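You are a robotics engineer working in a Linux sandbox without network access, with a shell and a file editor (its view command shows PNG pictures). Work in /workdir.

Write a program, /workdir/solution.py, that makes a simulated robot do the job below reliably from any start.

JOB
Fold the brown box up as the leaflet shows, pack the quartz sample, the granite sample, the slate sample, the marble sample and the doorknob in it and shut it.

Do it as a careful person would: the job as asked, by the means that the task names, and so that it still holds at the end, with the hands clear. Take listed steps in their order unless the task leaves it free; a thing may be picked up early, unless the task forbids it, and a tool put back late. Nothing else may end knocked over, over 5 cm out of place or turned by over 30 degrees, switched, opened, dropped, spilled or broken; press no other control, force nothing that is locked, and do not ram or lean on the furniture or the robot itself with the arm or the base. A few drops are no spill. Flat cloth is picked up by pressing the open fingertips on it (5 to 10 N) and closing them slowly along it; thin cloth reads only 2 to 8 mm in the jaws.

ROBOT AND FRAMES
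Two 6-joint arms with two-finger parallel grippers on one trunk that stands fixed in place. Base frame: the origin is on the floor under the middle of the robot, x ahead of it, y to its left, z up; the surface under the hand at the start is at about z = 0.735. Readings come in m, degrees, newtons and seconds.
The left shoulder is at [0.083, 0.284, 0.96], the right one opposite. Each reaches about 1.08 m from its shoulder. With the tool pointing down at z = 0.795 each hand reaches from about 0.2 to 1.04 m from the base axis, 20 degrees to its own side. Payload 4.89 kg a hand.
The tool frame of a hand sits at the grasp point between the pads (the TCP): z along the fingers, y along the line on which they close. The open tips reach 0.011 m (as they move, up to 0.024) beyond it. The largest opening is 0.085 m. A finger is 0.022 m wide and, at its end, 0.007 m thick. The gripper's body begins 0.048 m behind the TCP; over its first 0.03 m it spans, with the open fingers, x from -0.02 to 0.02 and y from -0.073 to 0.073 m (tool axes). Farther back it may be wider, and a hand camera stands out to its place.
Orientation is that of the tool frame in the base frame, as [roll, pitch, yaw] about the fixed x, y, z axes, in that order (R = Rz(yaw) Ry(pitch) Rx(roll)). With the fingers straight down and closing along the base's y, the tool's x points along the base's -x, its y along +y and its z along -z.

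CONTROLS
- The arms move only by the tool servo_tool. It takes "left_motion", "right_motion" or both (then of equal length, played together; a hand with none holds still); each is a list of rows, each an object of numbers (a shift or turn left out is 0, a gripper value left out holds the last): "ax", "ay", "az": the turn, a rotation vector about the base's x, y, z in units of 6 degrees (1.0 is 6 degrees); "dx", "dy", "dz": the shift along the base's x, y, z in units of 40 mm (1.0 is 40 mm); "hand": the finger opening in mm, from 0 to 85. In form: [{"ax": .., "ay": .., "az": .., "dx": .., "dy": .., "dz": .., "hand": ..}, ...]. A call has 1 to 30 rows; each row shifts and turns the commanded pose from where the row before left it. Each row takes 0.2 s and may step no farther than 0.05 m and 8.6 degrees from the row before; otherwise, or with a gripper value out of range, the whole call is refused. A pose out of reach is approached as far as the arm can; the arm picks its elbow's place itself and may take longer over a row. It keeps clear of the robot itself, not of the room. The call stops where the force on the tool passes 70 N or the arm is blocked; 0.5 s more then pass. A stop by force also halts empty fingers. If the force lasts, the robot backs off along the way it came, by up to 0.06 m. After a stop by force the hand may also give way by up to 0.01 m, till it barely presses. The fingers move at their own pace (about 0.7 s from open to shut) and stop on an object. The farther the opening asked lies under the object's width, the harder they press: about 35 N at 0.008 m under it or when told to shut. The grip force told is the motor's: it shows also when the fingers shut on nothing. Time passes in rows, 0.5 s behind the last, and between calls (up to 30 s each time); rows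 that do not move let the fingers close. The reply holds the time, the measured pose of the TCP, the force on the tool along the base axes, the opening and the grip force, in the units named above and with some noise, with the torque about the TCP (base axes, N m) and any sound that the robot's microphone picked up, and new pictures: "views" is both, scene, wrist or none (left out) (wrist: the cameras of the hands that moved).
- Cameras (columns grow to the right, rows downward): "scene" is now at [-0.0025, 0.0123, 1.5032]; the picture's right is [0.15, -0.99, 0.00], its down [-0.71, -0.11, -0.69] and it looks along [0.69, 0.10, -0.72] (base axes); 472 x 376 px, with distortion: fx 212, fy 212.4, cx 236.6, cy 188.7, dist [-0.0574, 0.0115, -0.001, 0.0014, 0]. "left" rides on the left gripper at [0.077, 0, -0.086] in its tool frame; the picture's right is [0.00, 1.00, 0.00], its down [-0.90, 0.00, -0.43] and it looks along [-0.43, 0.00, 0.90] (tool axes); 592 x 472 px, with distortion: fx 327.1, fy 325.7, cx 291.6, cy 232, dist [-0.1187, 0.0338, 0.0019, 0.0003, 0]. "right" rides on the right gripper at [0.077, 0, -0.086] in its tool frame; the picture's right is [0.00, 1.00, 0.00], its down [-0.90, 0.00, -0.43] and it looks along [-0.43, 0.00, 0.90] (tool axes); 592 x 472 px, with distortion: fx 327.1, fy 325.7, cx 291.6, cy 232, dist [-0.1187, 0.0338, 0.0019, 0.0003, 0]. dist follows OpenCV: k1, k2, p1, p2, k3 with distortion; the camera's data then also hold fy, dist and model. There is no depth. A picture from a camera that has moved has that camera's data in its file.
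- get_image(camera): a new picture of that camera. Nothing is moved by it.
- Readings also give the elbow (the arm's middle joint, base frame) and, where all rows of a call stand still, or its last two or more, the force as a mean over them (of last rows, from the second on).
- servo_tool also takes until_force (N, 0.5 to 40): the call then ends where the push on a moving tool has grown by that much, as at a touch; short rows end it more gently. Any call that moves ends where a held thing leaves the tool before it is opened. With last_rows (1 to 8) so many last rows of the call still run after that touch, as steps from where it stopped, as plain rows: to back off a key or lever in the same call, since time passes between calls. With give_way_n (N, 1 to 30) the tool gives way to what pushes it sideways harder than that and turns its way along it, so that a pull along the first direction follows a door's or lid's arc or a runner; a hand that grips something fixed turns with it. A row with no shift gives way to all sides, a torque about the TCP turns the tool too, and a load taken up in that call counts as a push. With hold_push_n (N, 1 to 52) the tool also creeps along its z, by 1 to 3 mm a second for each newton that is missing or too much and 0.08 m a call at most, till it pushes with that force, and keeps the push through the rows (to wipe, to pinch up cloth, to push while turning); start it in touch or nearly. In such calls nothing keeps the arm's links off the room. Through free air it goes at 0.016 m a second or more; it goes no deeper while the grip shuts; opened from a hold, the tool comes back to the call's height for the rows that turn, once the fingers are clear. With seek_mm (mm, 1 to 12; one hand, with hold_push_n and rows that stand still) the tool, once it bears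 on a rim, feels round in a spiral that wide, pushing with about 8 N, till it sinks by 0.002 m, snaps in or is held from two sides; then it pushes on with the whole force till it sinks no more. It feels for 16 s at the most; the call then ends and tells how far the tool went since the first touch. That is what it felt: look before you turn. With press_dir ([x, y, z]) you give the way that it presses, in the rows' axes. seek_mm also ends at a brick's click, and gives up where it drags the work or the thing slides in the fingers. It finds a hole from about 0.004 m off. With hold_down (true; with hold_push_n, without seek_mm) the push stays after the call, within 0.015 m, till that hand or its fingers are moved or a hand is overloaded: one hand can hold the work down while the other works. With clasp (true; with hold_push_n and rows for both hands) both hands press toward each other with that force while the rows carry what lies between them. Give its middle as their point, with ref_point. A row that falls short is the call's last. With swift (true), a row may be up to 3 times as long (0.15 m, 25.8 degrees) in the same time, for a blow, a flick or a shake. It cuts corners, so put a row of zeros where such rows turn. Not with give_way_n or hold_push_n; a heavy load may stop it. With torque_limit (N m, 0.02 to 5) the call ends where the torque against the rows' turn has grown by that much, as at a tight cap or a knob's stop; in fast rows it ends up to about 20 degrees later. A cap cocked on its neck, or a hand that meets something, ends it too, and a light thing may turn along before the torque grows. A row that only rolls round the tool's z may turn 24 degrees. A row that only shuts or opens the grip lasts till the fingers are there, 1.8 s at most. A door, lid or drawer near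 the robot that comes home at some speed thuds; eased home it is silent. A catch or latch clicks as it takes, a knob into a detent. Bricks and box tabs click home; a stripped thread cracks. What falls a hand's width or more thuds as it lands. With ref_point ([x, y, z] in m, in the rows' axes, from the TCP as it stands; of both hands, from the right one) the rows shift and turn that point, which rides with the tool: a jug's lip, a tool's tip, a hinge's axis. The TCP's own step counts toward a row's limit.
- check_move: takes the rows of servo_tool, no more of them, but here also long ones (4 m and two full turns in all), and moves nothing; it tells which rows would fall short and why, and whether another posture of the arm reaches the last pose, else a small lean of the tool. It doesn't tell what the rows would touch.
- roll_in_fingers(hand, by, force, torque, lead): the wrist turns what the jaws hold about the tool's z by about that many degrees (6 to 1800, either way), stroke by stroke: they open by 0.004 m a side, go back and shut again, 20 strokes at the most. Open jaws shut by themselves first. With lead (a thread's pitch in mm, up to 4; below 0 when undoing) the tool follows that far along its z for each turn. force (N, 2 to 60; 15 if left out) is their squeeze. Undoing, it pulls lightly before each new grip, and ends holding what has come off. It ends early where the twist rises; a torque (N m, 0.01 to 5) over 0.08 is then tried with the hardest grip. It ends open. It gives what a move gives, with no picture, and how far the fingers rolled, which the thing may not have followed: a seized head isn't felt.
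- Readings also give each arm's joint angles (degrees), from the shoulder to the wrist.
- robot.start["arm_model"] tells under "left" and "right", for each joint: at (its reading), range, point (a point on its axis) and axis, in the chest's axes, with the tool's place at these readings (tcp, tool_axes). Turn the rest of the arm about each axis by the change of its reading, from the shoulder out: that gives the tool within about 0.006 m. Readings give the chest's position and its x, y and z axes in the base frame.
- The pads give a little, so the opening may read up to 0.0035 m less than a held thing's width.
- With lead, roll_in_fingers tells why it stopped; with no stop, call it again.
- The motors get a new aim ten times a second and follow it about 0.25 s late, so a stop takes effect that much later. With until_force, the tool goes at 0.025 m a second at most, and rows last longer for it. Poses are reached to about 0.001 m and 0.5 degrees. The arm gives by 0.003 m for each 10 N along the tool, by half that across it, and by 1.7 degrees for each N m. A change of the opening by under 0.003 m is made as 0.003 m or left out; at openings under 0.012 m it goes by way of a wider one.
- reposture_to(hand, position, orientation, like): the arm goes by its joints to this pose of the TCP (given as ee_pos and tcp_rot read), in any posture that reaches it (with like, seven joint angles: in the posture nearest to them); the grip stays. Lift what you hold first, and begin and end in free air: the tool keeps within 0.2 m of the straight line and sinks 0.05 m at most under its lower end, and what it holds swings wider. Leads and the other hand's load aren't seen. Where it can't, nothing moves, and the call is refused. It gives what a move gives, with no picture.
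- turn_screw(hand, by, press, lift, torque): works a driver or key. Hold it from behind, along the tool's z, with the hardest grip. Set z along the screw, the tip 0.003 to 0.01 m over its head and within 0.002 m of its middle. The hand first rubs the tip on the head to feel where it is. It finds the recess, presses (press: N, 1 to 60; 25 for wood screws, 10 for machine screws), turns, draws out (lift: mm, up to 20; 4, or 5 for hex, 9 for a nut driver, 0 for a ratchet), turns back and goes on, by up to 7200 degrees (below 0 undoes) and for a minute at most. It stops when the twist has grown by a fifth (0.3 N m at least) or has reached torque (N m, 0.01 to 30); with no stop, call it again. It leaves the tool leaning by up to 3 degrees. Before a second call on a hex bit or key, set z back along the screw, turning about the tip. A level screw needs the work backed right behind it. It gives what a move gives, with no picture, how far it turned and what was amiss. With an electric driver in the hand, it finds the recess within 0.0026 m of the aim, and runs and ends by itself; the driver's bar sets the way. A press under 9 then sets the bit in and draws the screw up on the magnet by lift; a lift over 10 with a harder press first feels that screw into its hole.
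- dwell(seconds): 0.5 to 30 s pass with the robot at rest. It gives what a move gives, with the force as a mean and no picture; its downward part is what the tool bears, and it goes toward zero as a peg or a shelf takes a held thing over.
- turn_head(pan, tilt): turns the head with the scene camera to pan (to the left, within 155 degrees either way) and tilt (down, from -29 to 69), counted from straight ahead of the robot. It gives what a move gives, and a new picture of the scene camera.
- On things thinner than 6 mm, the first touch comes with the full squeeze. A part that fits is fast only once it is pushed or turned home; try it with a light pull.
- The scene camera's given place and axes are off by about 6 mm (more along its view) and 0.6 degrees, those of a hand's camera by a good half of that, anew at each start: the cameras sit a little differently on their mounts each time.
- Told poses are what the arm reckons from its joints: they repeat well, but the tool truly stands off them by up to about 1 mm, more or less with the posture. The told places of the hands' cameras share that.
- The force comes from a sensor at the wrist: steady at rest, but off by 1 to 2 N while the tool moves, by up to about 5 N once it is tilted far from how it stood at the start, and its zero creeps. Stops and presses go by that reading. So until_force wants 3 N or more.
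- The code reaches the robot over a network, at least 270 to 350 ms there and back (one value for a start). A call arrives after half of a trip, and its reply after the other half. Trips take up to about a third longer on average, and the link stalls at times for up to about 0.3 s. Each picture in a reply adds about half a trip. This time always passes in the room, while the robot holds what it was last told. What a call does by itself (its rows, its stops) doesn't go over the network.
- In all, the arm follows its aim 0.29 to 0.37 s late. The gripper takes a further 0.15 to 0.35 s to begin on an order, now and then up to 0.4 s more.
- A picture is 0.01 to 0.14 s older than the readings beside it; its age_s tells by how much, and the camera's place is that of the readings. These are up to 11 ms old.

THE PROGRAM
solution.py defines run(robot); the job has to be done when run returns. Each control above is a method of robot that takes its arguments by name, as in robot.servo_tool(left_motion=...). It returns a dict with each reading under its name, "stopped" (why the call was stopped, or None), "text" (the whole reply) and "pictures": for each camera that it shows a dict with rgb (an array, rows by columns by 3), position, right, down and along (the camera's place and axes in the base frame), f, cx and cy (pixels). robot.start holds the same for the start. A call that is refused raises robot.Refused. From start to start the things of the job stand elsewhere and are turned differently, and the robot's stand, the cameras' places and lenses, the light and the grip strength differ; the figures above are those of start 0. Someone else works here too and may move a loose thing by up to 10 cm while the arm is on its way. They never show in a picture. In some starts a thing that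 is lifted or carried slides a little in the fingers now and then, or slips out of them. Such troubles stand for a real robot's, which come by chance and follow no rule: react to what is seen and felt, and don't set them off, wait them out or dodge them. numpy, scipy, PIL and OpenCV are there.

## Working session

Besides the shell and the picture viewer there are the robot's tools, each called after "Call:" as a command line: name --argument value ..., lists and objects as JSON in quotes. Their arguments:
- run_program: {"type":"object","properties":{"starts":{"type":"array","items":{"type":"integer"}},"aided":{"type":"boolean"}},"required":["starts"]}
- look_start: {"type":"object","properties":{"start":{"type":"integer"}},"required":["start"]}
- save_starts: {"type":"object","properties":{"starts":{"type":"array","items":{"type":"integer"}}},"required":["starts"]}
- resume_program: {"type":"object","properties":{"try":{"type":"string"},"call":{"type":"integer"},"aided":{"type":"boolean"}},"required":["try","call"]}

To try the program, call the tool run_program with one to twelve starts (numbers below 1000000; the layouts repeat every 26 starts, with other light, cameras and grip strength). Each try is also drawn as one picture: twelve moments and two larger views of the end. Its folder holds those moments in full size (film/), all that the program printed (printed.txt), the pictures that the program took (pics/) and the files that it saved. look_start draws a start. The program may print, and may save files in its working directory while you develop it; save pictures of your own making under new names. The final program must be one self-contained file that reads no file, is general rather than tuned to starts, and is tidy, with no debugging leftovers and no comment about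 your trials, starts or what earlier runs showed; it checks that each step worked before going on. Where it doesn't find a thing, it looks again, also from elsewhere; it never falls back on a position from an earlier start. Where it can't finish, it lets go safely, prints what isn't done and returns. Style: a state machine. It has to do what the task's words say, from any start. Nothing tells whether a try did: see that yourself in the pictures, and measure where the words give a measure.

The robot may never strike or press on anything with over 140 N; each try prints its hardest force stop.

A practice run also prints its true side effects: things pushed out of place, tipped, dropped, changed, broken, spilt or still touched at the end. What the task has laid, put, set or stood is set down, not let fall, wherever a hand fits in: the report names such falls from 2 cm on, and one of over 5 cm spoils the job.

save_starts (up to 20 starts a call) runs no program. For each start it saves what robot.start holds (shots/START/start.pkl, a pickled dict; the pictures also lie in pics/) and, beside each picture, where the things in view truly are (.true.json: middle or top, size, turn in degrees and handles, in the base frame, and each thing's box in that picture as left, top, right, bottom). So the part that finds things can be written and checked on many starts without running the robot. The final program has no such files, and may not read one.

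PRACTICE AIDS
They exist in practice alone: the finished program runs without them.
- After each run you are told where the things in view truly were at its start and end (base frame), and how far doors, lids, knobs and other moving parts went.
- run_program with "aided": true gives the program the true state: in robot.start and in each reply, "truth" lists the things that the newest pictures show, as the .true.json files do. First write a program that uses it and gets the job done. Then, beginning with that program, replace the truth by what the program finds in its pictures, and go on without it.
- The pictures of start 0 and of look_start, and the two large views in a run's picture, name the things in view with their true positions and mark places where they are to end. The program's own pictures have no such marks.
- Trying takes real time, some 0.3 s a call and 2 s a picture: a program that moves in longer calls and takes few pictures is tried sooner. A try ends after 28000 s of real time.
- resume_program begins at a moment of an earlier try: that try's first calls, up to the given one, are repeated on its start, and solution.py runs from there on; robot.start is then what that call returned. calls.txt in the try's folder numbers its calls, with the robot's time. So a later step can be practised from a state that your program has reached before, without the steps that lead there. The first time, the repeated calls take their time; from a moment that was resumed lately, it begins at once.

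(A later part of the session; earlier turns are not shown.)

```bash
cd /workdir; cat dev/src/d_moves.py
```

```text
# ------------------------------------------------------------------ ways to free the card

def draw_off(hands, snag):
    """The left hand pinches cloth that is caught on the flat box and draws it off.

    Cloth that is caught in the wing's crease does not come out across it, but slides along it to its end.
    """
    def pull(*corners, most):
        """Whether the cloth has followed the hand through the corners without pulling back harder than most."""
        slack = 0
        for corner in corners:
            start = hands.pose('left').tip
            for tip in np.linspace(start, corner, int(np.linalg.norm(corner - start) / 9) + 2)[1:]:
                hands.go('left', Pose(tip, leaning(back=np.interp(tip[0], (130, 190), (20, 35)), yaw=10)), step=5, rest=1)
                force = np.linalg.norm((hands.force('left') - unloaded)[:2])
                slack = slack + 1 if force < 2.5 else 0
                if force > most or slack > 2 and np.linalg.norm(tip - snag.handle) > 55:
                    return force < most
        return slack > 0

    above = Pose(snag.handle + 100 * Z, leaning(back=20, yaw=10), 62)
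    hands.go('left', above, rest=2)
    unloaded = hands.force('left')
    hands.go('left', at_height(above, 3), touch=5)
    hands.gather('left')
    across, v = snag.handle + vec(60, 10 + 8 * snag.end, 17), snag.handle[1]
    if snag.end < 0:
        pull(across, most=20)
    elif snag.tip[0] < 78 or not pull(across, most=11):
        pull(vec(98, v + 25, 16), vec(98, max(v + 40, 320), 17), vec(125, max(v + 85, 365), 17), most=20)
    hands.go('left', hands.pose('left')._replace(tip=vec(max(snag.handle[0] + 20, 145), v + 10, 20)), step=10)
    hands.grip('left', 60)
    hands.go('left', at_height(hands.pose('left'), 110), step=15)


# ------------------------------------------------------------------ ways to bend card

def astride(crease, lean):
    """Tool axes with the jaws across a crease and the wrist leaning outward, and the side of the outer finger."""
    side = np.sign(crease.out @ (X + Y))
    return leaning(right=-side * lean, yaw=-90 if abs(crease.out @ X) > 0.5 else 0), side


def peel(hands, crease, length, lift=38, push=13):
    """Starts a panel that lies flat on the table: a left fingertip presses on its cut edge and carries it up."""
    axes, side = astride(crease, 7)

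    def pose(angle, radius, z):
        return finger_at(crease.back(angle, radius) + z * Z, axes, 40, side)

    hands.go('left', pose(0, length + 7, 70), pose(0, length + 7, 5), rest=3)
    unloaded = hands.force('left')
    z, radius = -0.7, length - 4
    hands.go('left', pose(0, length + 6, z), step=3.5, rest=3)
    z += np.clip(0.3 * ((hands.force('left') - unloaded)[2] - 1.5), -0.5, 2)
    for _ in range(3):
        hands.go('left', pose(0, radius, z), step=3.5, rest=3)
        missing = push - (hands.force('left') - unloaded) @ crease.out
        if missing < 2:
            break
        radius -= min(4, GIVE * missing)
    hands.go('left', *[pose(angle, radius, z) for angle in np.linspace(0, lift, 7)[1:]], step=5, rest=2)
    carried = (hands.force('left') - unloaded) @ crease.out > 4
    hands.go('left', pose(0, length + 7, length * sin(lift)), step=15)
    return carried


def bend_over(hands, crease, length, start, top, seconds, lean, bite=10, opening=24, pinch=0):
    """The left hand's outer finger takes a panel by its edge and bends it over."""
    axes, side = astride(crease, lean)

    def pose(angle, clear=0):
        if angle < 90 - lean:
            point = crease.back(angle, length + clear - np.interp(angle, [20, 50], [pinch, 0])) + bite * axes[:, 2]
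        else:
            point = crease.back(angle, length - bite)
        return finger_at(point, axes, opening, side)

    outside = pose(start, clear=9 + pinch)
    hands.go('left', at_height(outside, max(hands.pose('left').tip[2], 30)), rest=3)
    hands.go('left', outside, step=20)
    hands.go('left', *map(pose, np.linspace(start, top, 17)), step=10, rest=2)
    hands.wait(seconds)
    away = finger_at(crease.point + length * crease.out + (length + 25) * Z, axes, opening, side)
    hands.go('left', *map(pose, np.linspace(top, min(top - 65, 70), 6)), away, step=20)


def bend_near_side(hands, start, top, seconds):
    """The shut right hand comes up under the side that overhangs the table and bends it over."""
    crease = crease_of('near side').moved(-40 * Y)

    def pose(angle):
        axes = leaning(back=np.interp(angle, [90, 160], [48, 20]), yaw=np.interp(angle, [60, 140], [20, 0]))
        return Pose(crease.back(angle, 36) + FINGER_HALF_WIDTH * axes[:, 0], axes)

    hands.go('right', shifted(pose(start), u=-22, z=90), shifted(pose(start), u=-22))
    hands.go('right', *map(pose, np.linspace(start, top, 17)), step=12, rest=2)
    hands.wait(seconds)
    hands.go('right', *map(pose, np.linspace(top, 75, 5)[1:]), shifted(pose(75), u=-10, z=50), step=20)


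def pushing(crease, angle, radius, axes, length, span):
    """The pose at which the shut fingers just touch a panel's outer face; span is its extent in z or v."""
    direction, normal = crease.direction(angle), crease.normal(angle)
    along = np.abs(np.cross(crease.out, crease.up))
    hull = SHUT_FINGERS @ axes.T
    outward, sideways = radius + hull @ direction, hull @ along
    behind = (outward > 0) & (outward < length) & (sideways > span[0]) & (sideways < span[1])
    return Pose(crease.back(angle, radius) - (hull @ normal)[behind].max() * normal, axes)


def sweep(hands, hand, pose, start, top, leave, seconds=0, step=12):
    """Comes down outside a standing panel, pushes it round to top and leaves upward from the angle leave."""
    hands.go(hand, at_height(pose(start), 85), at_height(pose(start), 60))
    if not hands.go(hand, pose(start), touch=8):
        raise Setback('the fingers came down on something')
    hands.go(hand, *map(pose, np.linspace(start, top, int((top - start) / 13) + 2)[1:]), step=step, rest=3)
    hands.wait(seconds)
    back = np.linspace(top, leave, int((top - leave) / 22) + 2)[1:]
    hands.go(hand, *map(pose, back), at_height(pose(leave), 85), step=20)


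def bend_ear(hands, name, start, top, seconds=0):
    """Folds an ear in from its standing side."""
    hand, axes, radius = ('right', leaning(30, 15), 38) if 'front' in name else ('left', leaning(-30), 34)
    crease = crease_of(name, {PANELS[name].parent: 90}).moved(24 * Z)
    sweep(hands, hand, lambda angle: pushing(crease, angle, radius, axes, 57, (-21, 22)), start, top, 60, seconds)


def nudge_side(hands, name, top):
    """Pushes a standing side to the angle top: inward from outside or, for less than 90, outward from inside."""
    crease = crease_of(name).moved(-50 * Y)
    if top < 90:
        crease, top = crease._replace(out=-crease.out), 180 - top
    sweep(hands, 'right', lambda angle: pushing(crease, angle, 36, leaning(30, 15), 48, (-40, 40)),
          65, top, 70, step=6)


LIFT_SPOT = vec(-60, -166.6, 0)


def raise_front_wall(hands, top):
    """The shut right hand lifts the front wall by a spot of the inner wall that overhangs the table."""
    crease, axes = crease_of('front wall').moved(LIFT_SPOT[0] * X), leaning(back=50)
    radius = (LIFT_SPOT - crease.point) @ crease.out

    def pose(angle):
        point = crease.back(angle, radius) - FINGER_HALF_THICKNESS * sin(max(angle, 0)) * crease.normal(angle)
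        return Pose(point + FINGER_HALF_WIDTH * axes[:, 0], axes)

    hands.go('right', shifted(pose(-11), u=-35, z=100), shifted(pose(-11), u=-35))
    hands.go('right', *map(pose, np.linspace(-11, top, 12)), step=16, rest=2)
    out = shifted(pose(0.4 * top), u=-35)
    hands.go('right', *map(pose, np.linspace(top, 0.4 * top, 5)[1:]), out, shifted(out, z=50), step=20)


ROLL_U = -15.0
WALL_V = -78.3              # the middle of the doubled front wall
TABS = 2                    # each clicks as it drops into its slot


def roll_front_wall(hands):
    """One right finger stands the front wall up and the other one rolls the inner wall down."""
    def behind(wall, top, lean):
        crease = crease_of('wall top', {'front wall': wall}).moved(ROLL_U * X)
        clear = max(0, FINGER_HALF_THICKNESS * sin(wall + top + lean))
        return finger_at(crease.back(top, 33) - clear * crease.normal(top), leaning(lean), 46, 1)

    def astride_wall(lean, z, opening):
        return finger_at(vec(ROLL_U, -83.1, z), leaning(lean), opening, -1)

    start = behind(30, 8, 28)
    hands.go('right', shifted(start, v=-25, z=80), shifted(start, v=-25), behind(36, 10, 30))
    hands.go('right', behind(55, 12, 40), behind(72, 18, 50), behind(85, 28, 55), astride_wall(55, 36, 46), step=12)
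    for lean, z, opening in ((45, 30, 46), (35, 25, 46), (22, 22, 46), (10, 22, 36), (0, 5, 36), (0, 5, 24)):
        hands.go('right', astride_wall(lean, z, opening), step=5, turn=4, rest=2)
        if hands.force('right')[2] > 25:
            raise Setback('the inner wall does not roll')


def pinch_front_wall(hands):
    """Pinches the inner wall to the front wall. Its tabs may wedge on the base; a little lift frees them."""
    pinch = Pose(vec(ROLL_U, WALL_V + 1, 5), DOWN)
    for _ in range(4):
        hands.go('right', pinch, step=2, rest=6)
        if hands.opening('right') > 11:
            hands.go('right', shifted(pinch, z=5), step=2, rest=3)
        if hands.opening('right') < 11:
            return
        hands.go('right', shifted(pinch, v=6)._replace(opening=24), step=3, rest=3)
    raise Setback('the inner wall does not close up')


def press_tabs_home(hands):
    """The left hand presses on the wall's top while the right one eases its pinch and pinches again."""
    pinch = hands.pose('right')
    above = Pose(vec(48, pinch.tip[1] - 1, 62), leaning(-35, yaw=-35))
    hands.go('left', shifted(above, v=60, z=25), above, rest=2)
    hands.go('left', at_height(above, WALL_TOP - 4), step=3, rest=2)
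    for _ in range(4):
        hands.go('right', pinch._replace(opening=14), rest=6)
        if hands.clicks >= TABS:
            break
        hands.go('right', pinch, rest=6)
    hands.go('left', above, shifted(above, v=100, z=40))
    hands.go('right', pinch._replace(opening=30), rest=5)
    hands.rise('right', 70)


def press_front_wall(hands, u, depth):
    """Presses on the wall's top to send its tabs home."""
    above = Pose(vec(u, WALL_V, 62), DOWN)
    hands.go('right', at_height(above, 70), above, rest=3)
    hands.go('right', at_height(above, WALL_TOP - depth), step=3, rest=3)
    hands.rise('right', 75)


def under_lid(wall, lid, u, radius):
    """The shut left hand behind the lid's end, for these angles of back wall and lid."""
    lean, bite = 50, 15
    axes, crease = leaning(-lean), crease_of('lid', {'back wall': wall}).moved(u * X)
    edge = crease.back(lid, radius)
    tip = edge + bite * (axes[:, 2] if wall + lid < 90 - lean else -crease.direction(lid))
    return Pose(tip + FINGER_HALF_THICKNESS * np.clip((180 - wall - lid - lean) / 15, -1, 1) * axes[:, 1], axes)


def raise_back_wall(hands, top):
    """Swings back wall and lid up by the wing that overhangs the table, and lets them sink back."""
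    def pose(wall):
        return under_lid(wall, 0, -92, 141.7)

    hands.go('left', shifted(pose(-2), v=30, z=90), shifted(pose(-2), v=25))
    hands.go('left', *map(pose, np.linspace(-2, top, 13)), step=18, rest=2)
    hands.go('left', *map(pose, (80, 65, 50, 35, 25)), shifted(pose(25), v=70), step=30)


def over_corner(lid, radius=56, back=0):
    """The open left hand with one finger behind the back wall and the other on the lid."""
    opening = 70
    point = crease_of('lid', {'back wall': 90}).back(lid, radius)
    axes = leaning(-np.degrees(np.arccos((83.1 - point[1]) / opening)))
    return finger_at(point - back * axes[:, 2], axes, opening, -1)


def swing_lid_over(hands, wall):
    """Stands the back wall up and creases the lid, so that both stay leaning over the box."""
    start = max(8, wall - 19)
    low = under_lid(start, 0, 0, 153.1)
    hands.go('left', shifted(low, v=40, z=90), shifted(low, v=30))
    hands.go('left', *[under_lid(angle, 0, 0, 153.1) for angle in np.linspace(start, 90, 9)],
             *[under_lid(90, angle, 0, 153.1) for angle in (10, 20, 30, 40, 50, 60, 68)], step=18, rest=2)
    hands.go('left', *[under_lid(90, angle, 0, 153.1) for angle in (55, 40, 25, 10)], over_corner(40, back=90),
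             step=25)


def tuck_lid(hands, lid):
    """The left hand brings the lid down while the right one pushes its flap in past the front wall.

    The finger on the lid leads: the one behind the back wall would push the box along if it came first.
    """
    def at_flap(v, z):
        return Pose(vec(0, v, z) - FINGER_HALF_THICKNESS * leaning(15)[:, 1], leaning(15))

    lead = np.clip(lid + 20, 50, 66)
    hands.move(left=[over_corner(40, back=90)], right=[at_flap(-150, 120)])
    hands.move(left=[over_corner(lead - 12, back=55), over_corner(lead, back=25), over_corner(66, back=8),
                     over_corner(66)],
               right=[at_flap(-135, 110), at_flap(-125, 85), at_flap(-125, 85), at_flap(-110, 80)], step=10, rest=2)
    hands.go('right', at_flap(-88, 79), at_flap(-75, 69), at_flap(-60, 62), step=5, rest=2)
    for angle, radius, v, z in ((74, 56, -61, 58), (80, 58, -66, 57), (85, 60, -69, 57)):
        hands.move(left=[over_corner(angle, radius)], right=[at_flap(v, z)], step=4, turn=2, rest=2)
    hands.go('right', at_flap(-95, 58), at_flap(-110, 100), step=10)
    hands.go('left', over_corner(91, 62), step=4, turn=2, rest=2)
    hands.go('left', over_corner(91, 62, back=80), step=10)


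def press_lid(hands):
    above = Pose(vec(0, -55, 100), leaning(20))
    hands.go('right', above, at_height(above, 62))
    hands.go('right', at_height(above, WALL_TOP - 1), step=3, rest=2)
    hands.go('right', above, step=10)
```

```bash
cd /workdir; sed -n 1,330p dev/src/e_job.py
```

```text
# ------------------------------------------------------------------ the job

SIDES = ('near side', 'far side')
FRONT_EARS = ('near front ear', 'far front ear')
BACK_EARS = ('near back ear', 'far back ear')
WINGS = ('near wing', 'far wing')
LID = ('lid', 'flap') + WINGS
SET_SHARE = 0.55            # the share of a bend that the card keeps
EAR_BENT_BACK = -28         # bending a side over bends its ears back against the end walls
OVERHANG_X = 46.0           # the base's middle lies this far from the table's edge while the box is folded
PLACES = dict(zip(THINGS, ((-33, -37), (33, -37), (-33, 15), (33, 15), (0, 55))))
LOWEST_V = -19              # with a full grip the hand gets no nearer to the front wall
SHALLOW = 17                # with the fingertips this high the gripper's body clears the walls
SQUEEZE = 12                # an opening well under the width of any thing
Grip = namedtuple('Grip', 'solid pose width hang')

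FRONT_LOCKED = {'front wall': 90, 'wall top': 81, 'inner wall': 98, **dict.fromkeys(SIDES + FRONT_EARS, 90)}
FRONT_SPRUNG = [{'front wall': 52, 'wall top': top, 'inner wall': inner, **dict.fromkeys(SIDES + FRONT_EARS, 87)}
                for top, inner in ((45, 55), (45, 20), (15, 5))]
LID_SHUT = {'back wall': 88, 'lid': 92, 'flap': 87}
LID_SPRUNG = {'back wall': 53, 'lid': 45, 'flap': 66}

OVER_BLANK = Pose(vec(18, 60, 250), leaning(back=1))
OVER_FRONT = Pose(vec(15, -100, 185), leaning(12))
OVER_BACK = Pose(vec(15, 125, 185), leaning(-12))
OVER_LID = Pose(vec(10, 285, 185), leaning(-15))
OVER_TRAY = Pose(vec(15, -30, 185), leaning(8))
LEFT_ASIDE = Pose(vec(0, 370, 150), DOWN)


def gripping(kind, yaw):
    """Tool axes for gripping a thing. The knob lies farthest away, so for it the wrist leans more."""
    return leaning(back=18 if kind == 'knob' else 10, yaw=yaw)


class Job:
    """The state machine. A state attempts one step, looks at what came of it and returns the next state's name."""

    STEPS = {
        'survey': 'find the box and the things to pack',
        'free_blank': 'get the flat box free of the cloth',
        'place_blank': 'slide the flat box to the edge of the table',
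        'calibrate': 'measure the flat box closely',
        'fold_far_side': 'fold the far side up',
        'fold_near_side': 'fold the near side up',
        'fold_front_ears': 'fold the front ears in',
        'square_sides': 'square the sides',
        'raise_front': 'raise the front wall',
        'roll_front': 'roll the inner wall in',
        'lock_front': 'lock the inner wall',
        'shift_box': 'slide the box over to the things',
        'fold_back_ears': 'fold the back ears in',
        'raise_back': 'raise the back wall',
        'hold_lid': 'lay the lid back',
        'fold_wings': 'fold the wings in',
        'fold_flap': 'fold the flap in',
        'free_lid': 'let go of the lid',
        'pack': 'pack the samples and the doorknob',
        'swing_lid': 'swing the lid over',
        'shut_lid': 'shut the lid',
        'slide_back': 'slide the box back from the edge',
    }
    MOST_VISITS = {'free_blank': 10, 'place_blank': 16, 'fold_front_ears': 7, 'fold_back_ears': 7, 'fold_wings': 7,
                   'pack': 18}

    def __init__(self, robot):
        self.hands, self.eyes = Hands(robot), Eyes()
        self.angles = self.eyes.angles
        self.troubles = (Setback, robot.Refused)
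        self.state, self.visits = 'survey', Counter()
        self.holder = self.goal_y = self.fallen = self.free_spot = None
        self.things, self.bent_to, self.snags, self.snag_depths = {}, {}, [], {}

    def run(self):
        try:
            while self.state != 'done':
                self.visits[self.state] += 1
                if self.visits[self.state] > self.MOST_VISITS.get(self.state, 5):
                    raise Setback('it does not come right')
                self.state = getattr(self, self.state)()
            print('The box is folded, packed and shut.')
        except self.troubles as trouble:
            self.give_up(trouble)

    @contextmanager
    def attempt(self):
        """Moves that may go wrong: the hands then back off, and the state goes on to look."""
        try:
            yield
        except self.troubles as trouble:
            print(f'Trouble while trying to {self.STEPS[self.state]}: {trouble}')
            self.back_off()

    def back_off(self):
        """Lifts each hand that is not holding the work down clear of it."""
        for hand in HANDS:
            if hand != self.holder:
                try:
                    if self.hands.grips(hand):
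                        self.release(hand)
                    self.hands.rise(hand, 110)
                except self.troubles as trouble:
                    print(f'Could not lift the {hand} hand: {trouble}')

    def release(self, hand):
        """Sets down what the hand grips, right where it is, and opens."""
        self.hands.go(hand, at_height(self.hands.pose(hand), 3), step=3, touch=4)
        self.hands.grip(hand, min(85, round(self.hands.opening(hand)) + 10))

    def give_up(self, trouble):
        self.holder = None
        self.back_off()
        steps = list(self.STEPS)
        print(f'Could not {self.STEPS[self.state]}: {trouble}.')
        print('Not done: ' + '; '.join(self.STEPS[step] for step in steps[steps.index(self.state):]) + '.')

    # ---- looking, holding and sliding

    def view(self, hand, pose=None):
        if pose:
            with self.attempt():
                self.hands.settle(hand, pose)
        return View(hand, self.hands.picture(hand), self.hands.opening(hand), self.eyes.mounts[hand])

    def over_table(self, x, y, height, lean):
        """The open hand over a spot that is given in the base frame."""
        frame = self.hands.frame
        return Pose(frame.from_base(vec(x, y, TABLE_Z + height)), frame.axes.T @ leaning(back=lean), 85)

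    def look(self, hand, pose, *names, panels=PANELS, cases=({},)):
        """Measures the box's place and the named panels' angles, from elsewhere if need be."""
        aside = 50 if hand == 'left' else -50
        for shift, least_fit in (((0, 0, 0), 0.15), ((0, 0, 70), 0.13), ((-30, aside, 40), 0.11), ((0, 0, 20), 0.08)):
            view = self.view(hand, shifted(pose, *shift))
            if self.eyes.track(view, names, panels, cases, least_fit):
                self.hands.frame = self.eyes.frame
                return view
        raise Setback('the box is not to be seen')

    def bears(self, hand):
        return self.holder == hand and self.hands.force(hand)[2] > 15

    def hold(self, hand, pose, newtons=35):
        if not self.bears(hand):
            self.let_go()
            self.hands.go(hand, at_height(pose, 95), pose)
            self.hands.hold_down(hand, newtons)
            self.holder = hand

    def hold_base(self):
        self.hold('left', Pose(vec(10, 40, 8), leaning(-35)))

    def let_go(self, height=75):
        if self.holder:
            hand, self.holder = self.holder, None
            self.hands.rise(hand, height)

    @property
    def goal(self):
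        return Frame(self.eyes.edge + OVERHANG_X, self.goal_y, 0)

    def is_placed(self, slack=1.0):
        """Whether the box lies square to the table's edge and overhangs it by as much as it should."""
        return np.all(np.abs(np.subtract(self.eyes.frame, self.goal)) < slack * vec(7, 15, 2.5))

    def drag_box(self, right_v, goal):
        """Both hands press on the box and slide it to the goal."""
        hands = self.hands
        left, right = Pose(vec(10, 205, 7), leaning(-8, 8)), Pose(vec(10, right_v, 7), leaning(20, 18))
        self.let_go(90)
        hands.move(left=[at_height(left, 90), left], right=[at_height(right, 90), right])
        hands.drag(goal, left=left, right=right)
        self.eyes.frame = goal
        hands.rise('left', 75)
        hands.rise('right', 75)

    def next_bend(self, name, first, wanted, most):
        """How far to bend a panel: as far as first, and on later tries by what it has fallen short."""
        if name in self.bent_to and self.angles[name] > 0.7 * wanted:
            first = self.bent_to[name] + max(0, wanted - self.angles[name]) / SET_SHARE
        self.bent_to[name] = min(first, most)
        return self.bent_to[name]

    def fold_off_table(self, name, crease, top, seconds, lean, bite):
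        """Bends a panel over with the left hand, peeling it off the table first if it still lies there."""
        length, rest = reach_of(name), self.angles[name]
        if rest < 15 and not any(peel(self.hands, crease, length, push=push) for push in (15, 19)):
            raise Setback(f'the {name} slips off the fingertip')
        start = max(np.degrees(np.arcsin((bite + 4) / length)), min(rest - 15, 60))
        bend_over(self.hands, crease, length, start, top, seconds, lean, bite)
        self.angles[name] = SET_SHARE * top

    # ---- getting ready

    def survey(self):
        """Finds the flat box, the table's edge and the things."""
        for spot in (None, (700, 220), (620, 120), (800, 300)):
            view = self.view('left', spot and self.over_table(*spot, 330, lean=3))
            if self.eyes.find_blank(view) and self.eyes.find_edge(view):
                break
        else:
            raise Setback('no flat box is to be seen on a table')
        self.hands.frame = self.eyes.frame
        self.find_things(list(THINGS), self.eyes.frame.y - 290)
        self.goal_y = max(thing.frame.y for thing in self.things.values()) + 250
        return 'place_blank'

    def find_things(self, names, y):
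        """Looks over the table about this y, from one place after another, until the named things are sure."""
        found = []
        for dx, dy, height, lean in ((0, 0, 250, 8), (-20, 60, 210, 4), (60, -40, 200, 14), (0, 110, 250, 8),
                                     (0, -110, 250, 8), (-70, 0, 250, 0)):
            view = self.view('right', self.over_table(self.eyes.edge + 130 + dx, y + dy, height, lean))
            found = distinct(found + self.eyes.things(view))
            self.things = named(found, names)
            if sum(thing.fit > SURE_FIT for thing in self.things.values()) == len(names):
                return
        if not self.things:
            raise Setback('nothing is to be seen of the ' + ', the '.join(names))

    def place_blank(self):
        """Drags the flat box square to the table's edge, so that its near panels can be reached from below."""
        hands, eyes = self.hands, self.eyes
        self.let_go()
        hands.go('right', self.over_table(eyes.edge + 60, self.goal_y - 330, 200, lean=8))
        view = self.view('left', OVER_BLANK)
        if not eyes.find_blank(view):
            return 'survey'
        eyes.find_edge(view)
        hands.frame, self.snags = eyes.frame, eyes.cloth_on_blank(view)
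        if self.snags:
            return 'free_blank'
        if self.is_placed():
            return 'calibrate'
        with self.attempt():
            self.drag_box(-105, self.goal)
        return 'place_blank'

    def free_blank(self):
        """A short drag leaves loose cloth behind. Cloth that lies far in, or has stayed as far in, is caught."""
        hands = self.hands
        caught = [snag for snag in self.snags if snag.depth > self.snag_depths.get(snag.end, 22) - 10]
        self.snag_depths.update({snag.end: snag.depth for snag in caught[:1] or self.snags})
        with self.attempt():
            if caught:
                hands.go('left', Pose(caught[0].handle + 130 * Z, leaning(back=20, yaw=10), 62))
                self.hold('right', Pose(vec(-40, 35, 9), leaning(back=32, yaw=50)), newtons=45)
                draw_off(hands, caught[0])
            else:
                self.drag_box(-105, Frame(*hands.frame.to_base(-28 * X)[:2], hands.frame.yaw))
        return 'place_blank'

    def calibrate(self):
        """Views of the flat box with each hand turned two ways tell how the cameras sit and where the box is."""
        views = [self.view('left', OVER_BLANK), self.view('left', Pose(vec(0, 70, 220), leaning(yaw=-90)))]
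        self.hands.go('left', Pose(vec(90, 200, 170), leaning(yaw=-90), 40))
        views += [self.view('right', Pose(vec(0, -70, 220), leaning(back=5, yaw=90))),
                  self.view('right', Pose(vec(5, -60, 205), leaning(14, 6)))]
        if not self.eyes.calibrate(views, self.eyes.frame):
            return 'place_blank'
        self.eyes.find_edge(views[0])
        self.hands.frame = self.eyes.frame
        return 'fold_far_side'

    # ---- folding, in the leaflet's order

    def fold_far_side(self):
        with self.attempt():
            self.hold('right', Pose(vec(-18, -30, 8), leaning(40)))
            top = self.next_bend('far side', 165, 88, 174)
            self.fold_off_table('far side', crease_of('far side').moved(30 * Y), top, 8, lean=10, bite=12)
            self.angles.update({'far front ear': EAR_BENT_BACK, 'far back ear': EAR_BENT_BACK})
        self.look('left', Pose(vec(30, 90, 185), leaning(yaw=-90), 24), 'far side')
        return 'fold_near_side' if self.angles['far side'] > 83 else 'fold_far_side'

    def fold_near_side(self):
        with self.attempt():
            if not self.is_placed(4):
                self.drag_box(0, self.goal)
            else:
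                if self.holder == 'right':
                    self.let_go()
                self.hands.go('right', Pose(vec(-130, -90, 110), leaning(back=40, yaw=20)))
                self.hold_base()
                top = self.next_bend('near side', 164, 88, 174)
                bend_near_side(self.hands, min(self.angles['near side'] - 22, 60), top, 8)
                self.angles.update({'near side': 89, 'near front ear': EAR_BENT_BACK, 'near back ear': EAR_BENT_BACK})
        self.look('right', OVER_FRONT, *SIDES, *FRONT_EARS)
        return 'fold_front_ears' if self.angles['near side'] > 83 else 'fold_near_side'

    def fold_ear(self, name, first, wanted):
        start = min(self.angles[name] - 17, 55 if self.angles[name] > 50 else EAR_BENT_BACK - 17)
        top = self.next_bend(name, first, wanted, 175)
        bend_ear(self.hands, name, start, top, 3 * (top == 175))
        self.angles[name] = wanted

    def fold_front_ears(self):
        """Folds one ear for each visit. A side that leans inward would drive its ear into the base."""
        with self.attempt():
            self.hold_base()
            ear = next(name for name in FRONT_EARS if self.angles[name] < 74)
            if self.angles[PANELS[ear].parent] > 91.5:
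                nudge_side(self.hands, PANELS[ear].parent, 72)
            self.fold_ear(ear, 160, 83)
        self.look('right', OVER_FRONT, *SIDES, *FRONT_EARS)
        return 'square_sides' if min(self.angles[name] for name in FRONT_EARS) >= 74 else 'fold_front_ears'

    def square_sides(self):
        """Folding the ears pulls the sides outward, and then the ears stand too high for the wall top."""
        tries = self.visits['square_sides']
        with self.attempt():
            self.hold_base()
            for name in reversed(SIDES):
                if self.angles[name] < 88:
                    nudge_side(self.hands, name, 90 + 7 * tries)
        self.look('right', OVER_FRONT, *SIDES, *FRONT_EARS)
        return 'raise_front' if min(self.angles[name] for name in SIDES) > 87.5 - 1.5 * tries else 'square_sides'

    def raise_front(self):
        with self.attempt():
            if not self.is_placed(3) or self.hands.frame.to_base(LIFT_SPOT)[0] > self.eyes.edge - 5:
                self.drag_box(0, self.goal)
            else:
                self.hold_base()
                raise_front_wall(self.hands, 85)
                self.angles.update({'front wall': 41, 'wall top': 3, 'inner wall': 1})
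        self.look('right', OVER_FRONT, *SIDES, *FRONT_EARS, 'front wall')
        return 'roll_front' if self.angles['front wall'] > 34 else 'raise_front'
```

```bash
cd /workdir; sed -n 331,610p dev/src/e_job.py
```

```text
    def roll_front(self):
        self.hands.clicks = 0
        with self.attempt():
            self.hold_base()
            roll_front_wall(self.hands)
            pinch_front_wall(self.hands)
            self.let_go()
            press_tabs_home(self.hands)
        return self.check_front()

    def lock_front(self):
        """Presses along the top of a wall that stands, but whose tabs have not both been heard to go home."""
        with self.attempt():
            self.hold_base()
            for u in (ROLL_U, 40, -40):
                if self.hands.clicks < TABS:
                    press_front_wall(self.hands, u, 1 + 3 * self.visits['lock_front'])
        return self.check_front()

    def check_front(self):
        self.look('right', OVER_FRONT, cases=[FRONT_LOCKED] + FRONT_SPRUNG)
        if self.angles['front wall'] < 90:
            return 'roll_front'
        return 'shift_box' if self.hands.clicks >= TABS or self.visits['lock_front'] > 1 else 'lock_front'

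    def shift_box(self):
        """Draws the box toward the things by its front wall, so that the right hand can reach the lid."""
        hands = self.hands
        if self.visits['shift_box'] == 1:
            self.find_things(list(THINGS), self.goal_y - 284)
            self.goal_y = min(self.goal_y, max(thing.frame.y for thing in self.things.values()) + 155)
        pinch = Pose(vec(ROLL_U, WALL_V, 15), DOWN, 30)
        with self.attempt():
            self.let_go(100)
            hands.go('right', at_height(pinch, 80), at_height(pinch, 60))
            if not hands.go('right', pinch, touch=8):
                raise Setback('the fingers came down on something')
            hands.go('right', pinch._replace(opening=0), rest=6)
            hands.frame = self.eyes.frame = self.goal
            hands.go('right', pinch._replace(opening=0), step=12, rest=2)
            hands.go('right', pinch, rest=5)
            hands.rise('right', 90)
        self.look('left', OVER_BACK, *BACK_EARS)
        return 'fold_back_ears' if self.is_placed(1.5) else 'shift_box'

    def hold_tray(self):
        self.hold('right', Pose(vec(0, 5, 8), leaning(22)))

    def fold_back_ears(self):
        """Folds one ear for each visit."""
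        with self.attempt():
            for ear in [name for name in BACK_EARS if self.angles[name] < 84][:1]:
                self.hold_tray()
                self.fold_ear(ear, 174, 92)
        self.look('left', OVER_BACK, *BACK_EARS)
        if not self.is_placed(3):
            return 'shift_box'
        return 'raise_back' if min(self.angles[name] for name in BACK_EARS) >= 84 else 'fold_back_ears'

    def raise_back(self):
        with self.attempt():
            self.hold_tray()
            raise_back_wall(self.hands, 97)
            self.hands.rise('left', 150)
            self.angles['back wall'] = 34
        self.look('left', shifted(OVER_LID, v=30, z=50), 'back wall')
        return 'hold_lid' if self.angles['back wall'] > 22 else 'raise_back'

    def hold_lid(self):
        """The right hand presses the lid down on the table; the light tray rocks up behind it."""
        hands, axes = self.hands, leaning(35, 10)
        with self.attempt():
            self.let_go(110)
            hands.move(left=[LEFT_ASIDE], right=[Pose(vec(0, 120, 190), axes)])
            hands.go('right', Pose(vec(0, 175, 140), axes))
            hands.go('right', Pose(vec(0, 190, 60), axes), Pose(vec(0, 190, 10), axes), step=15)
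            hands.hold_down('right')
            self.holder = 'right'
        if not self.bears('right'):
            self.look('right', OVER_TRAY, 'back wall')
            return 'hold_lid'
        self.angles['back wall'] = 0
        return self.check_lid()

    def check_lid(self, *names):
        """Looks at the lid that the right hand holds down and tells what it still needs."""
        if not self.bears('right'):
            self.holder = None
            self.back_off()
            self.look('right', OVER_TRAY, 'back wall')
            return 'hold_lid'
        self.hands.rise('left', 110)
        self.look('left', OVER_LID, *names, panels=LID)
        if min(self.angles[name] for name in WINGS) < 88:
            return 'fold_wings'
        return 'fold_flap' if self.angles['flap'] < 56 else 'free_lid'

    def fold_wings(self):
        """Folds one wing for each visit."""
        hands = self.hands
        name = next(name for name in WINGS if self.angles[name] < 88)
        crease, seconds = crease_of(name), 5 if name in self.bent_to else 2
        with self.attempt():
            hands.go('left', Pose(vec(0, 260, 110) + 110 * crease.out, leaning(yaw=-90), 40))
            if name == 'near wing':
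                start = np.clip(self.angles[name] - 15, 0, 50)
                bend_over(hands, crease, reach_of(name), start, 178, seconds, lean=22, opening=40, pinch=4)
            else:
                self.fold_off_table(name, crease, 178, seconds, lean=12, bite=10)
            self.angles[name], self.bent_to[name] = 98, 178
        return self.check_lid(name)

    def fold_flap(self):
        """The flap is left short of square: pressing on the inner wall, it is what keeps the lid shut."""
        with self.attempt():
            self.fold_off_table('flap', crease_of('flap'), self.next_bend('flap', 130, 66, 150), 0, lean=12, bite=10)
        return self.check_lid('flap')

    def free_lid(self):
        hands, pose = self.hands, self.hands.pose('right')
        with self.attempt():
            hands.go('left', LEFT_ASIDE)
            self.holder = None
            hands.settle('right', shifted(pose, v=-10, z=50), shifted(pose, v=-60, z=130), step=20)
        self.angles['back wall'] = 30
        return 'pack'

    # ---- packing

    def pack(self):
        """Looks into the box and fills the first free place. What has fallen is picked up and set down anew."""
        inside = self.eyes.contents(self.look('right', OVER_TRAY, 'back wall'))
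        filled = [name for name in THINGS if name != self.fallen and any(self.lies_at(thing, name) for thing in inside)]
        all_in = sorted(thing.solid.kind for thing in inside) == sorted(kind for kind, _ in THINGS.values())
        if len(filled) == len(THINGS) or all_in and not self.fallen:
            return 'swing_lid'
        name, self.fallen = self.fallen or next(name for name in THINGS if name not in filled), None
        alike = [other for other in THINGS if THINGS[other][0] == THINGS[name][0] and other not in filled]
        strays = [thing for thing in inside
                  if thing.solid.kind == THINGS[name][0] and not any(self.lies_at(thing, other) for other in filled)]
        just_seen = bool(strays) or name not in self.things
        if not strays and just_seen:
            self.find_things(alike, self.eyes.frame.y - 190)
        thing = strays[0] if strays else self.things.pop(name if name in self.things else next(iter(self.things)))
        with self.attempt():
            others = [other for other in inside + list(self.things.values()) if apart(other, thing.frame) > 20]
            if not self.put(self.pick(thing, others, just_seen), *PLACES[name]):
                self.fallen = name
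                self.eyes.falls.append(self.hands.tcp('right')[0][:2])
        return 'pack'

    def spot_of(self, thing):
        """A thing's u, v and yaw."""
        frame = self.eyes.frame
        return *frame.from_base(vec(*thing.frame[:2], 0))[:2], wrapped(thing.frame.yaw - frame.yaw, 180)

    def lies_at(self, thing, name):
        solid, (u, v, yaw) = thing.solid, self.spot_of(thing)
        square = solid.kind == 'knob' or abs(yaw) < 15
        low = thing.floor + solid.top[:, 2].max() < WALL_TOP - 10
        near = np.all(np.abs(vec(u, v) - PLACES[name]) < (9, 9 + (FLAT[1] - solid.width) / 2))
        return solid.kind == THINGS[name][0] and square and low and near

    def grips_for(self, thing):
        """Ways to grip a thing, the best first: across it or along it, deep or shallow, wide or tight."""
        solid, (u, v, yaw) = thing.solid, self.spot_of(thing)
        deep, yaw = thing.floor + solid.middle - 4, 0 if solid.length == solid.width else yaw
        for turn, off, z, room in product((0, 90), (0, 7, -7), (deep, max(deep, SHALLOW)), (18, 8)):
            axes, width = gripping(solid.kind, wrapped(yaw + turn, 180)), solid.length if turn else solid.width
            tip = vec(u, v, z) + (7 * axes[:, 2] + off * axes[:, 0]) * (1, 1, 0)
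            yield Grip(solid, Pose(tip, axes, width + room), width, z - thing.floor - solid.foot[:, 2].min())

    def has_room(self, pose, others):
        """Whether the fingers are clear of the box's walls and of the other things."""
        hull = finger_hull(pose)
        blocked = (hull[:, 2] < WALL_TOP - 1) & (np.abs(np.abs(hull[:, :2]).max(axis=1) - 78) < 5)
        for other in others:
            within = other.frame.from_base(self.eyes.frame.to_base(hull - other.floor * Z))
            blocked |= np.all(np.abs(within) < np.abs(other.solid.top).max(axis=0), axis=1)
        return not blocked.any()

    def pick(self, thing, others, just_seen):
        """Looks at a thing closely and grips it; returns the grip."""
        hands, pose = self.hands, next(self.grips_for(thing)).pose
        view = self.view('right', pose._replace(tip=pose.tip - 105 * pose.axes[:, 2]))
        thing = self.eyes.closer(view, thing) or just_seen and thing.fit > 0.2 and thing
        if not thing:
            raise Setback('the thing is no longer where it was')
        grip = next((grip for grip in self.grips_for(thing) if self.has_room(grip.pose, others)), None)
        if grip is None:
            raise Setback('there is no room for the fingers')
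        hands.go('right', at_height(grip.pose, 80), shifted(grip.pose, z=28))
        if not hands.go('right', grip.pose, touch=6) and hands.pose('right').tip[2] > grip.pose.tip[2] + 5:
            raise Setback('the fingers came down on something')
        width = round(hands.grip('right', SQUEEZE))
        if not hands.grips('right'):
            hands.grip('right', grip.pose.opening)
            raise Setback('the thing is not in the grip')
        self.free_spot = self.free_spot or thing
        return grip._replace(width=max(width, thing.solid.width))

    def set_down(self, pose, lowest, opening):
        """Lowers the held thing until it touches, and opens."""
        self.hands.go('right', at_height(pose, lowest), step=3, touch=4)
        self.hands.go('right', self.hands.pose('right')._replace(opening=opening), rest=4)

    def put(self, grip, u, v):
        """Carries the held thing to its place; returns whether it got there.

        A sample that is gripped by its ends does not fit in. It is set down on the board, to be gripped anew.
        """
        hands, start, high = self.hands, self.hands.pose('right'), WALL_TOP + 9 + grip.hang
        by_its_ends = grip.width > FLAT[0] - 8
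        if by_its_ends:
            goal = start._replace(tip=vec(*self.spot_of(self.free_spot)[:2], BOARD + grip.hang))
        else:
            axes = gripping(grip.solid.kind, 90 * (grip.solid.kind == 'knob'))
            goal = start._replace(tip=vec(u, max(v, LOWEST_V), CARD + grip.hang) + 7 * axes[:, 2] * (1, 1, 0), axes=axes)
        path = [at_height(start, high), at_height(goal, high)]
        if start.tip[1] < -135 and not by_its_ends:
            over_wall = [goal._replace(tip=vec(15, v, z)) for v, z in ((-135, high), (-60, high), (-48, high - 10))]
            path = [at_height(start, high - 24), *over_wall, at_height(goal, high - 12)]
        hands.go('right', *path, shifted(goal, z=25), step=25, carrying=True)
        if not hands.grips('right'):
            print('The thing has slipped out of the fingers.')
            hands.rise('right', 85)
            return False
        self.set_down(goal, goal.tip[2] - 6, grip.width + 8)
        if v < LOWEST_V and not by_its_ends:
            hands.go('right', at_height(hands.pose('right'), SHALLOW), rest=1)
            hands.grip('right', SQUEEZE)
            lifted = shifted(hands.pose('right'), z=3)
            moved = shifted(lifted, v=v - LOWEST_V)
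            hands.go('right', lifted, moved, step=6)
            self.set_down(moved, SHALLOW - 5, grip.width + 6)
        hands.go('right', at_height(hands.pose('right'), 85), step=20)
        return not by_its_ends

    # ---- shutting

    def swing_lid(self):
        aside = Pose(vec(15, -170, 200), leaning(25))
        with self.attempt():
            self.hands.go('right', aside)
            swing_lid_over(self.hands, self.angles['back wall'])
            self.angles.update({'back wall': 51, 'lid': 34})
        self.look('right', aside, 'back wall', 'lid')
        return 'shut_lid' if self.angles['back wall'] + self.angles['lid'] > 65 else 'swing_lid'

    def lid_is_shut(self):
        self.look('right', OVER_TRAY, 'lid', cases=(LID_SHUT, LID_SPRUNG))
        return self.angles['back wall'] + self.angles['lid'] > 175

    def shut_lid(self):
        with self.attempt():
            tuck_lid(self.hands, self.angles['lid'])
            press_lid(self.hands)
        self.hands.go('left', Pose(vec(0, 260, 170), leaning(-15), 70))
        return 'slide_back' if self.lid_is_shut() else 'shut_lid'

    def slide_back(self):
        """Pushes the shut box by its near side until it stands wholly on the table."""
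        hands = self.hands
        push = Pose(vec(-78 - FINGER_HALF_WIDTH, 0, 16), leaning(back=15), 85)
        travel = self.eyes.edge + 90 - hands.frame.x
        with self.attempt():
            hands.go('right', shifted(push, u=-20, z=70), shifted(push, u=-20))
            hands.go('right', shifted(push, u=travel), step=8)
            hands.go('right', shifted(push, u=travel - 20), shifted(push, u=travel - 20, z=70))
            hands.frame = self.eyes.frame = hands.frame._replace(x=hands.frame.x + travel)
        if not self.lid_is_shut():
            return 'shut_lid'
        return 'done' if hands.frame.x > self.eyes.edge + 77 else 'slide_back'


def run(robot):
    Job(robot).run()
```

```bash
cd /workdir; cat dev/shim.py; cat dev/ps.sh; cat dev/ed.py; cat dev/build.py
```

```text
# ================= DEV SHIM (never in the final program) =================
import pickle, io, copy, time
from PIL import Image
TRUE_NAME = {'near side': 'left side', 'far side': 'right side', 'near front ear': 'left front ear', 'far front ear': 'right front ear',
             'near back ear': 'left back ear', 'far back ear': 'right back ear', 'near wing': 'left lid wing', 'far wing': 'right lid wing',
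             'flap': 'lid flap', **{k: k for k in ('front wall', 'wall top', 'inner wall', 'back wall', 'lid')}}
SHORT = dict(zip(TRUE_NAME, 'ns fs nfe ffe nbe fbe nw fw fl F T I B lid'.split()))
PIVOT = {'back wall': (0, 81.6), 'front wall': (0, -81.6), 'near side': (-76.5, 0), 'far side': (76.5, 0), 'lid': (0, 129.7), 'flap': (0, 282.8),
         'near wing': (-72, 206.4), 'far wing': (72, 206.4)}
class D: truth = {}; new = {}; ang = {}; state = ''; n = 0; job = None; trace = None; log = None; last = None
def note(reply):
    if 'truth' in reply:
        D.new = {t['name']: t for t in reply['truth']}; D.truth.update(D.new)
        for k, v in TRUE_NAME.items():
            if 'brown box ' + v in D.new: D.ang[k] = D.new['brown box ' + v]['now']
def true_frame(lid_only=False):
    A, B = [], []
    for k, p in PIVOT.items():
        t = D.new.get('brown box ' + TRUE_NAME[k])
        on_lid = k in ('lid', 'flap', 'near wing', 'far wing')
        if t is None or (lid_only and not on_lid and k != 'back wall'): continue
        if not lid_only and on_lid and (abs(D.ang.get('back wall', 0)) > 2 or abs(D.ang.get('lid', 0)) > 2): continue
        A.append(p); B.append(np.array(t['pivot'][:2]) * 1000)
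    if not lid_only and 'brown box' in D.new: A.append((0, 0)); B.append(np.array(D.new['brown box']['centre'][:2]) * 1000)
    if len(A) < 2: return None
    A, B = np.array(A, float), np.array(B); a, b = A - A.mean(0), B - B.mean(0)
    yaw = np.degrees(np.arctan2((a[:, 0] * b[:, 1] - a[:, 1] * b[:, 0]).sum(), (a * b).sum()))
    c = B.mean(0) - turned(Z, yaw)[:2, :2] @ A.mean(0)
    return Frame(c[0], c[1], yaw)
def angs(names=None): return ' '.join(f"{SHORT[k]}={D.new['brown box ' + v]['now']:.0f}" for k, v in TRUE_NAME.items() if 'brown box ' + v in D.new and (k in names if names else abs(D.new['brown box ' + v]['now']) > 3))
def tr(*a):
    if D.trace is None: D.trace = open('trace.txt', 'w')
    print(*a, file=D.trace, flush=True)
def rec(kind, views, **k):
    if FAKE: return
    if D.log is None: D.log = open('log.pkl', 'wb')
    pickle.dump(dict(kind=kind, state=D.state, n=D.n, views=[v.raw for v in views], truth=D.new, all_truth=dict(D.truth), ang=dict(D.ang), **k), D.log); D.log.flush()
_call = Hands.call
def call(self, control, **a):
    r = _call(self, control, **a); D.n += 1; note(r); D.last = r
    extra = [l.replace('the held thing left the tool; the commanded pose is now the measured one','LEFT')[:200] for l in r['text'].split('\n') if l and not l.startswith(('clock', 'left_', 'right_', 'chest', 'head', 'truth', 'pictures', 'left joints', 'right joints'))]
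    hs = [h for h in HANDS if h + '_motion' in a]; f = true_frame()
    with np.printoptions(suppress=True, precision=1):
        tr(f"#{D.n} t{r['clock']:.0f} {D.state} {control[:5]}", *[f"{h[0].upper()}{self.frame.from_base(self.tcp(h)[0] + finger_reach(self.opening(h)) * self.tcp(h)[1][:, 2])} f{self.force(h)} w{self.opening(h):.1f}{'g' * int(self.grips(h))}" for h in hs],
           '|', angs(), '' if f is None else f"b{self.frame.from_base(vec(f.x, f.y, TABLE_Z))[:2]} {f.yaw - self.frame.yaw:.1f}", *extra)
    return r
Hands.call = call
class Cam:
    def __init__(self, robot): self.robot = robot
    def get_image(self, **k):
        r = self.robot.get_image(**k); D.n += 1; note(r); return r
_picture = Hands.picture
def picture(self, hand):
    robot, self.robot, n0 = self.robot, Cam(self.robot), D.n
    try: D.pic = self.robot.get_image(camera=hand)['pictures'][hand] if FAKE else _picture(self, hand)
    finally: self.robot = robot
    tr(f'#{D.n} picture x{D.n - n0} {hand} |', angs())
    return D.pic
Hands.picture = picture
_view = View.__init__
def view_init(self, hand, picture, opening, mount):
    if FAKE: return
    _view(self, hand, picture, opening, mount); r = D.job.hands.reply
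    p = dict(picture); b = io.BytesIO(); Image.fromarray(np.rint(p['rgb']).astype(np.uint8)).save(b, 'PNG', compress_level=1); p['rgb'] = b.getvalue()
    self.raw = dict(hand=hand, picture=p, reply={k: v for k, v in r.items() if k not in ('pictures', 'truth', 'text', 'arm_model')}, truth=D.new)
View.__init__ = view_init
def plain(x):
    if isinstance(x, Thing): return dict(solid=[i for i, s in enumerate(UPRIGHT + TOPPLED + LEANING) if s is x.solid][0], frame=tuple(map(float, x.frame)), floor=x.floor, fit=float(x.fit), look=list(map(float, x.look)))
    if isinstance(x, Snag): return tuple(x)
    if isinstance(x, dict): return {k: plain(v) for k, v in x.items()}
    if isinstance(x, list): return [plain(v) for v in x]
    if isinstance(x, View): return None
    return x
def show(t, name=''):
    c = [(np.hypot(*(1000 * np.array(v['centre'][:2]) - t.frame[:2])), k) for k, v in D.truth.items() if k in THINGS]
    err = f"{min(c)[1][:3]}{np.array(t.frame[:2]) - 1000 * np.array(D.truth[min(c)[1]]['centre'][:2])}" if c else ''
    return f"{name[:3]}:{np.array(t.frame)} s{plain(t)['solid']} z{t.floor:.0f} f{t.fit:.2f} {err};"
RealEyes = Eyes
def spy(kind):
    def f(self, *a):
        pre = dict(frame=self.frame and tuple(self.frame), angles=dict(self.angles), edge=self.edge, falls=list(self.falls), mounts=copy.deepcopy(self.mounts)); t0 = time.process_time()
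        out = getattr(RealEyes, kind)(self, *a)
        if FAKE: return out
        tf = true_frame(kind == 'track' and a[2] is LID); views = a[0] if kind == 'calibrate' else [a[0]]
        rec(kind, views, pre=pre, args=[tuple(x) if isinstance(x, (dict, tuple)) and not isinstance(x, Thing) else plain(x) for x in a[1:]], frame=self.frame and tuple(self.frame), angles=dict(self.angles), true_frame=tf and tuple(tf), out=plain(out), fit=self.fit)
        with np.printoptions(suppress=True, precision=1):
            if kind == 'things': txt = ' '.join(show(t) for t in out)
            elif kind == 'contents': txt = ' '.join(f"{self.frame.from_base(vec(*t.frame[:2], 0))[:2]} {wrapped(t.frame.yaw - self.frame.yaw, 180):.0f} s{plain(t)['solid']} f{t.fit:.2f};" for t in out)
            elif kind == 'closer': txt = out and show(out)
            elif kind == 'find_edge': txt = f'{out} {self.edge}'
            elif kind == 'cloth_on_blank': txt = f"{[f'{s.end} d{s.depth:.0f} {s.tip[:2]} {s.handle[:2]}' for s in out]} {[v['centre'] for k, v in D.new.items() if 'shirt' in k]}"
            else:
                tru = lambda k: f"{D.new['brown box ' + TRUE_NAME[k]]['now']:.0f}" if 'brown box ' + TRUE_NAME[k] in D.new else '?'
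                txt = f"{out} f{self.fit:.2f} {self.frame and np.array(self.frame)} err{tf and self.frame and np.array(self.frame) - tf} " + (' '.join(f'{SHORT[k]} {self.angles[k]:.0f}/{tru(k)}' for k in a[1]) if kind == 'track' else '')
            tr('   EYES', kind, txt, f'cpu {time.process_time() - t0:.1f}')
        return out
    return f
Eyes = type('Eyes', (RealEyes,), {k: spy(k) for k in ('find_blank', 'find_edge', 'cloth_on_blank', 'calibrate', 'track', 'things', 'contents', 'closer')})
class Stop(BaseException): pass
_print = print
def print(*a, **k):
    _print(*a, **k)
    if 'file' not in k and not FAKE: tr('PRINT', *a)
def wrap(name):
    f = getattr(Job, name)
    def g(self):
        D.state = name
        if name == STOP_AT: raise Stop
        if not FAKE:
            e = self.eyes
            tr(f'== {name} n={D.n} SNAP', repr(dict(state=name, holder=self.holder, edge=e.edge and float(e.edge), goal_y=self.goal_y and float(self.goal_y), depths={k: float(v) for k, v in self.snag_depths.items()}, frame=tuple(map(float, self.hands.frame)),
               angles={k: round(float(v), 1) for k, v in e.angles.items()}, things=plain(self.things), bent_to={k: float(v) for k, v in self.bent_to.items()}, visits=dict(self.visits), clicks=self.hands.clicks,
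               told={k: float(v) for k, v in self.hands.told_opening.items()}, mounts={k: list(map(float, v)) for k, v in e.mounts.items()})))
        nxt = f(self)
        if VERBOSE: print(f"#{D.n} {name}->{nxt} t{self.hands.reply['clock']:.0f}", angs())
        return nxt
    setattr(Job, name, g)
for _n in Job.STEPS: wrap(_n)
USUAL = dict(pack=6, place_blank=2, fold_front_ears=2, fold_back_ears=2, fold_wings=2)
def run(robot):
    note(robot.start)
    job = D.job = Job(robot)
    if SNAP:
        job.state = SNAP['state']; D.n = SNAP.get('n', 0); job.holder = SNAP['holder']; job.eyes.edge = SNAP['edge']; job.goal_y = SNAP['goal_y']; job.snag_depths = SNAP.get('depths', {}); job.hands.frame = job.eyes.frame = Frame(*SNAP['frame']); job.eyes.angles.update(SNAP['angles'])
        job.things = {k: Thing(UPRIGHT[k == 'doorknob'], Frame(*v['frame']), v['floor'], v['fit'], np.array(v['look'])) for k, v in SNAP['things'].items()}; job.bent_to = SNAP['bent_to']; job.visits.update(SNAP['visits']); job.visits[job.state] -= 1
        job.hands.told_opening.update(SNAP['told']); job.hands.clicks = SNAP.get('clicks', 0); job.eyes.mounts = {k: np.array(v) for k, v in SNAP['mounts'].items()}
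    job.STEPS = {k: k for k in Job.STEPS}
    try: job.run()
    except Stop: pass
    print('END', f"t{job.hands.reply['clock']:.0f}", f'n{D.n}', angs(), {k: v for k, v in job.visits.items() if v > USUAL.get(k, 1)})
#!/bin/bash
# compact pull story
for r in "$@"; do echo "== $r"; grep -E "PLAN|free_blank|TEE \[a|^   R " /workdir/runs/$r/trace.txt | grep -v SNAP | sed -e 's/free_blank //; s/servo //; s/stopped in row.*//; s/stops so far.*//; s/  */ /g' | awk '/^ R /{printf " R%s", substr($0,4); next}{printf "\n%s", substr($0,1,105)}'; echo; done
A,B,C,D,E=[f'/workdir/dev/src/{n}.py' for n in ('a_base','b_hands','c_vision','d_moves','e_job')]
def sub(path, old, new, count=1):
    s=open(path).read(); assert s.count(old)>=1, (path, old[:60]); open(path,'w').write(s.replace(old,new,count))
def between(path, a, b, new):
    s=open(path).read(); i=s.index(a); j=s.index(b,i) if b else len(s); open(path,'w').write(s[:i]+new+s[j:])
"""build.py [final] [truth=0/1] [stop=state] [verbose=1] [snap=RUN:n] [out=path]"""
import sys,glob,json,re,ast
o=dict(a.split('=',1) if '=' in a else (a,'1') for a in sys.argv[1:])
src=''.join(open(f).read() for f in sorted(glob.glob('/workdir/dev/src/*.py')))
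if 'final' not in o:
    snap=None
    if 'snap' in o:
        r,n=o['snap'].split(':')
        for l in open(glob.glob(f'/workdir/runs/{r}*/trace.txt')[0]):
            if l.startswith('==') and f' n={n} ' in l: snap=eval(l.split('SNAP',1)[1]); snap['n']=int(n)
        assert snap
    src+=f"\n\nFAKE={int(o.get('fake',0))}; STOP_AT={o.get('stop')!r}; VERBOSE={int(o.get('verbose',0))}; SNAP={snap!r}\n"+open('/workdir/dev/shim.py').read()
    if 'extra' in o: src+='\n'+open(o['extra']).read()
open(o.get('out','/workdir/solution.py'),'w').write(src)
```

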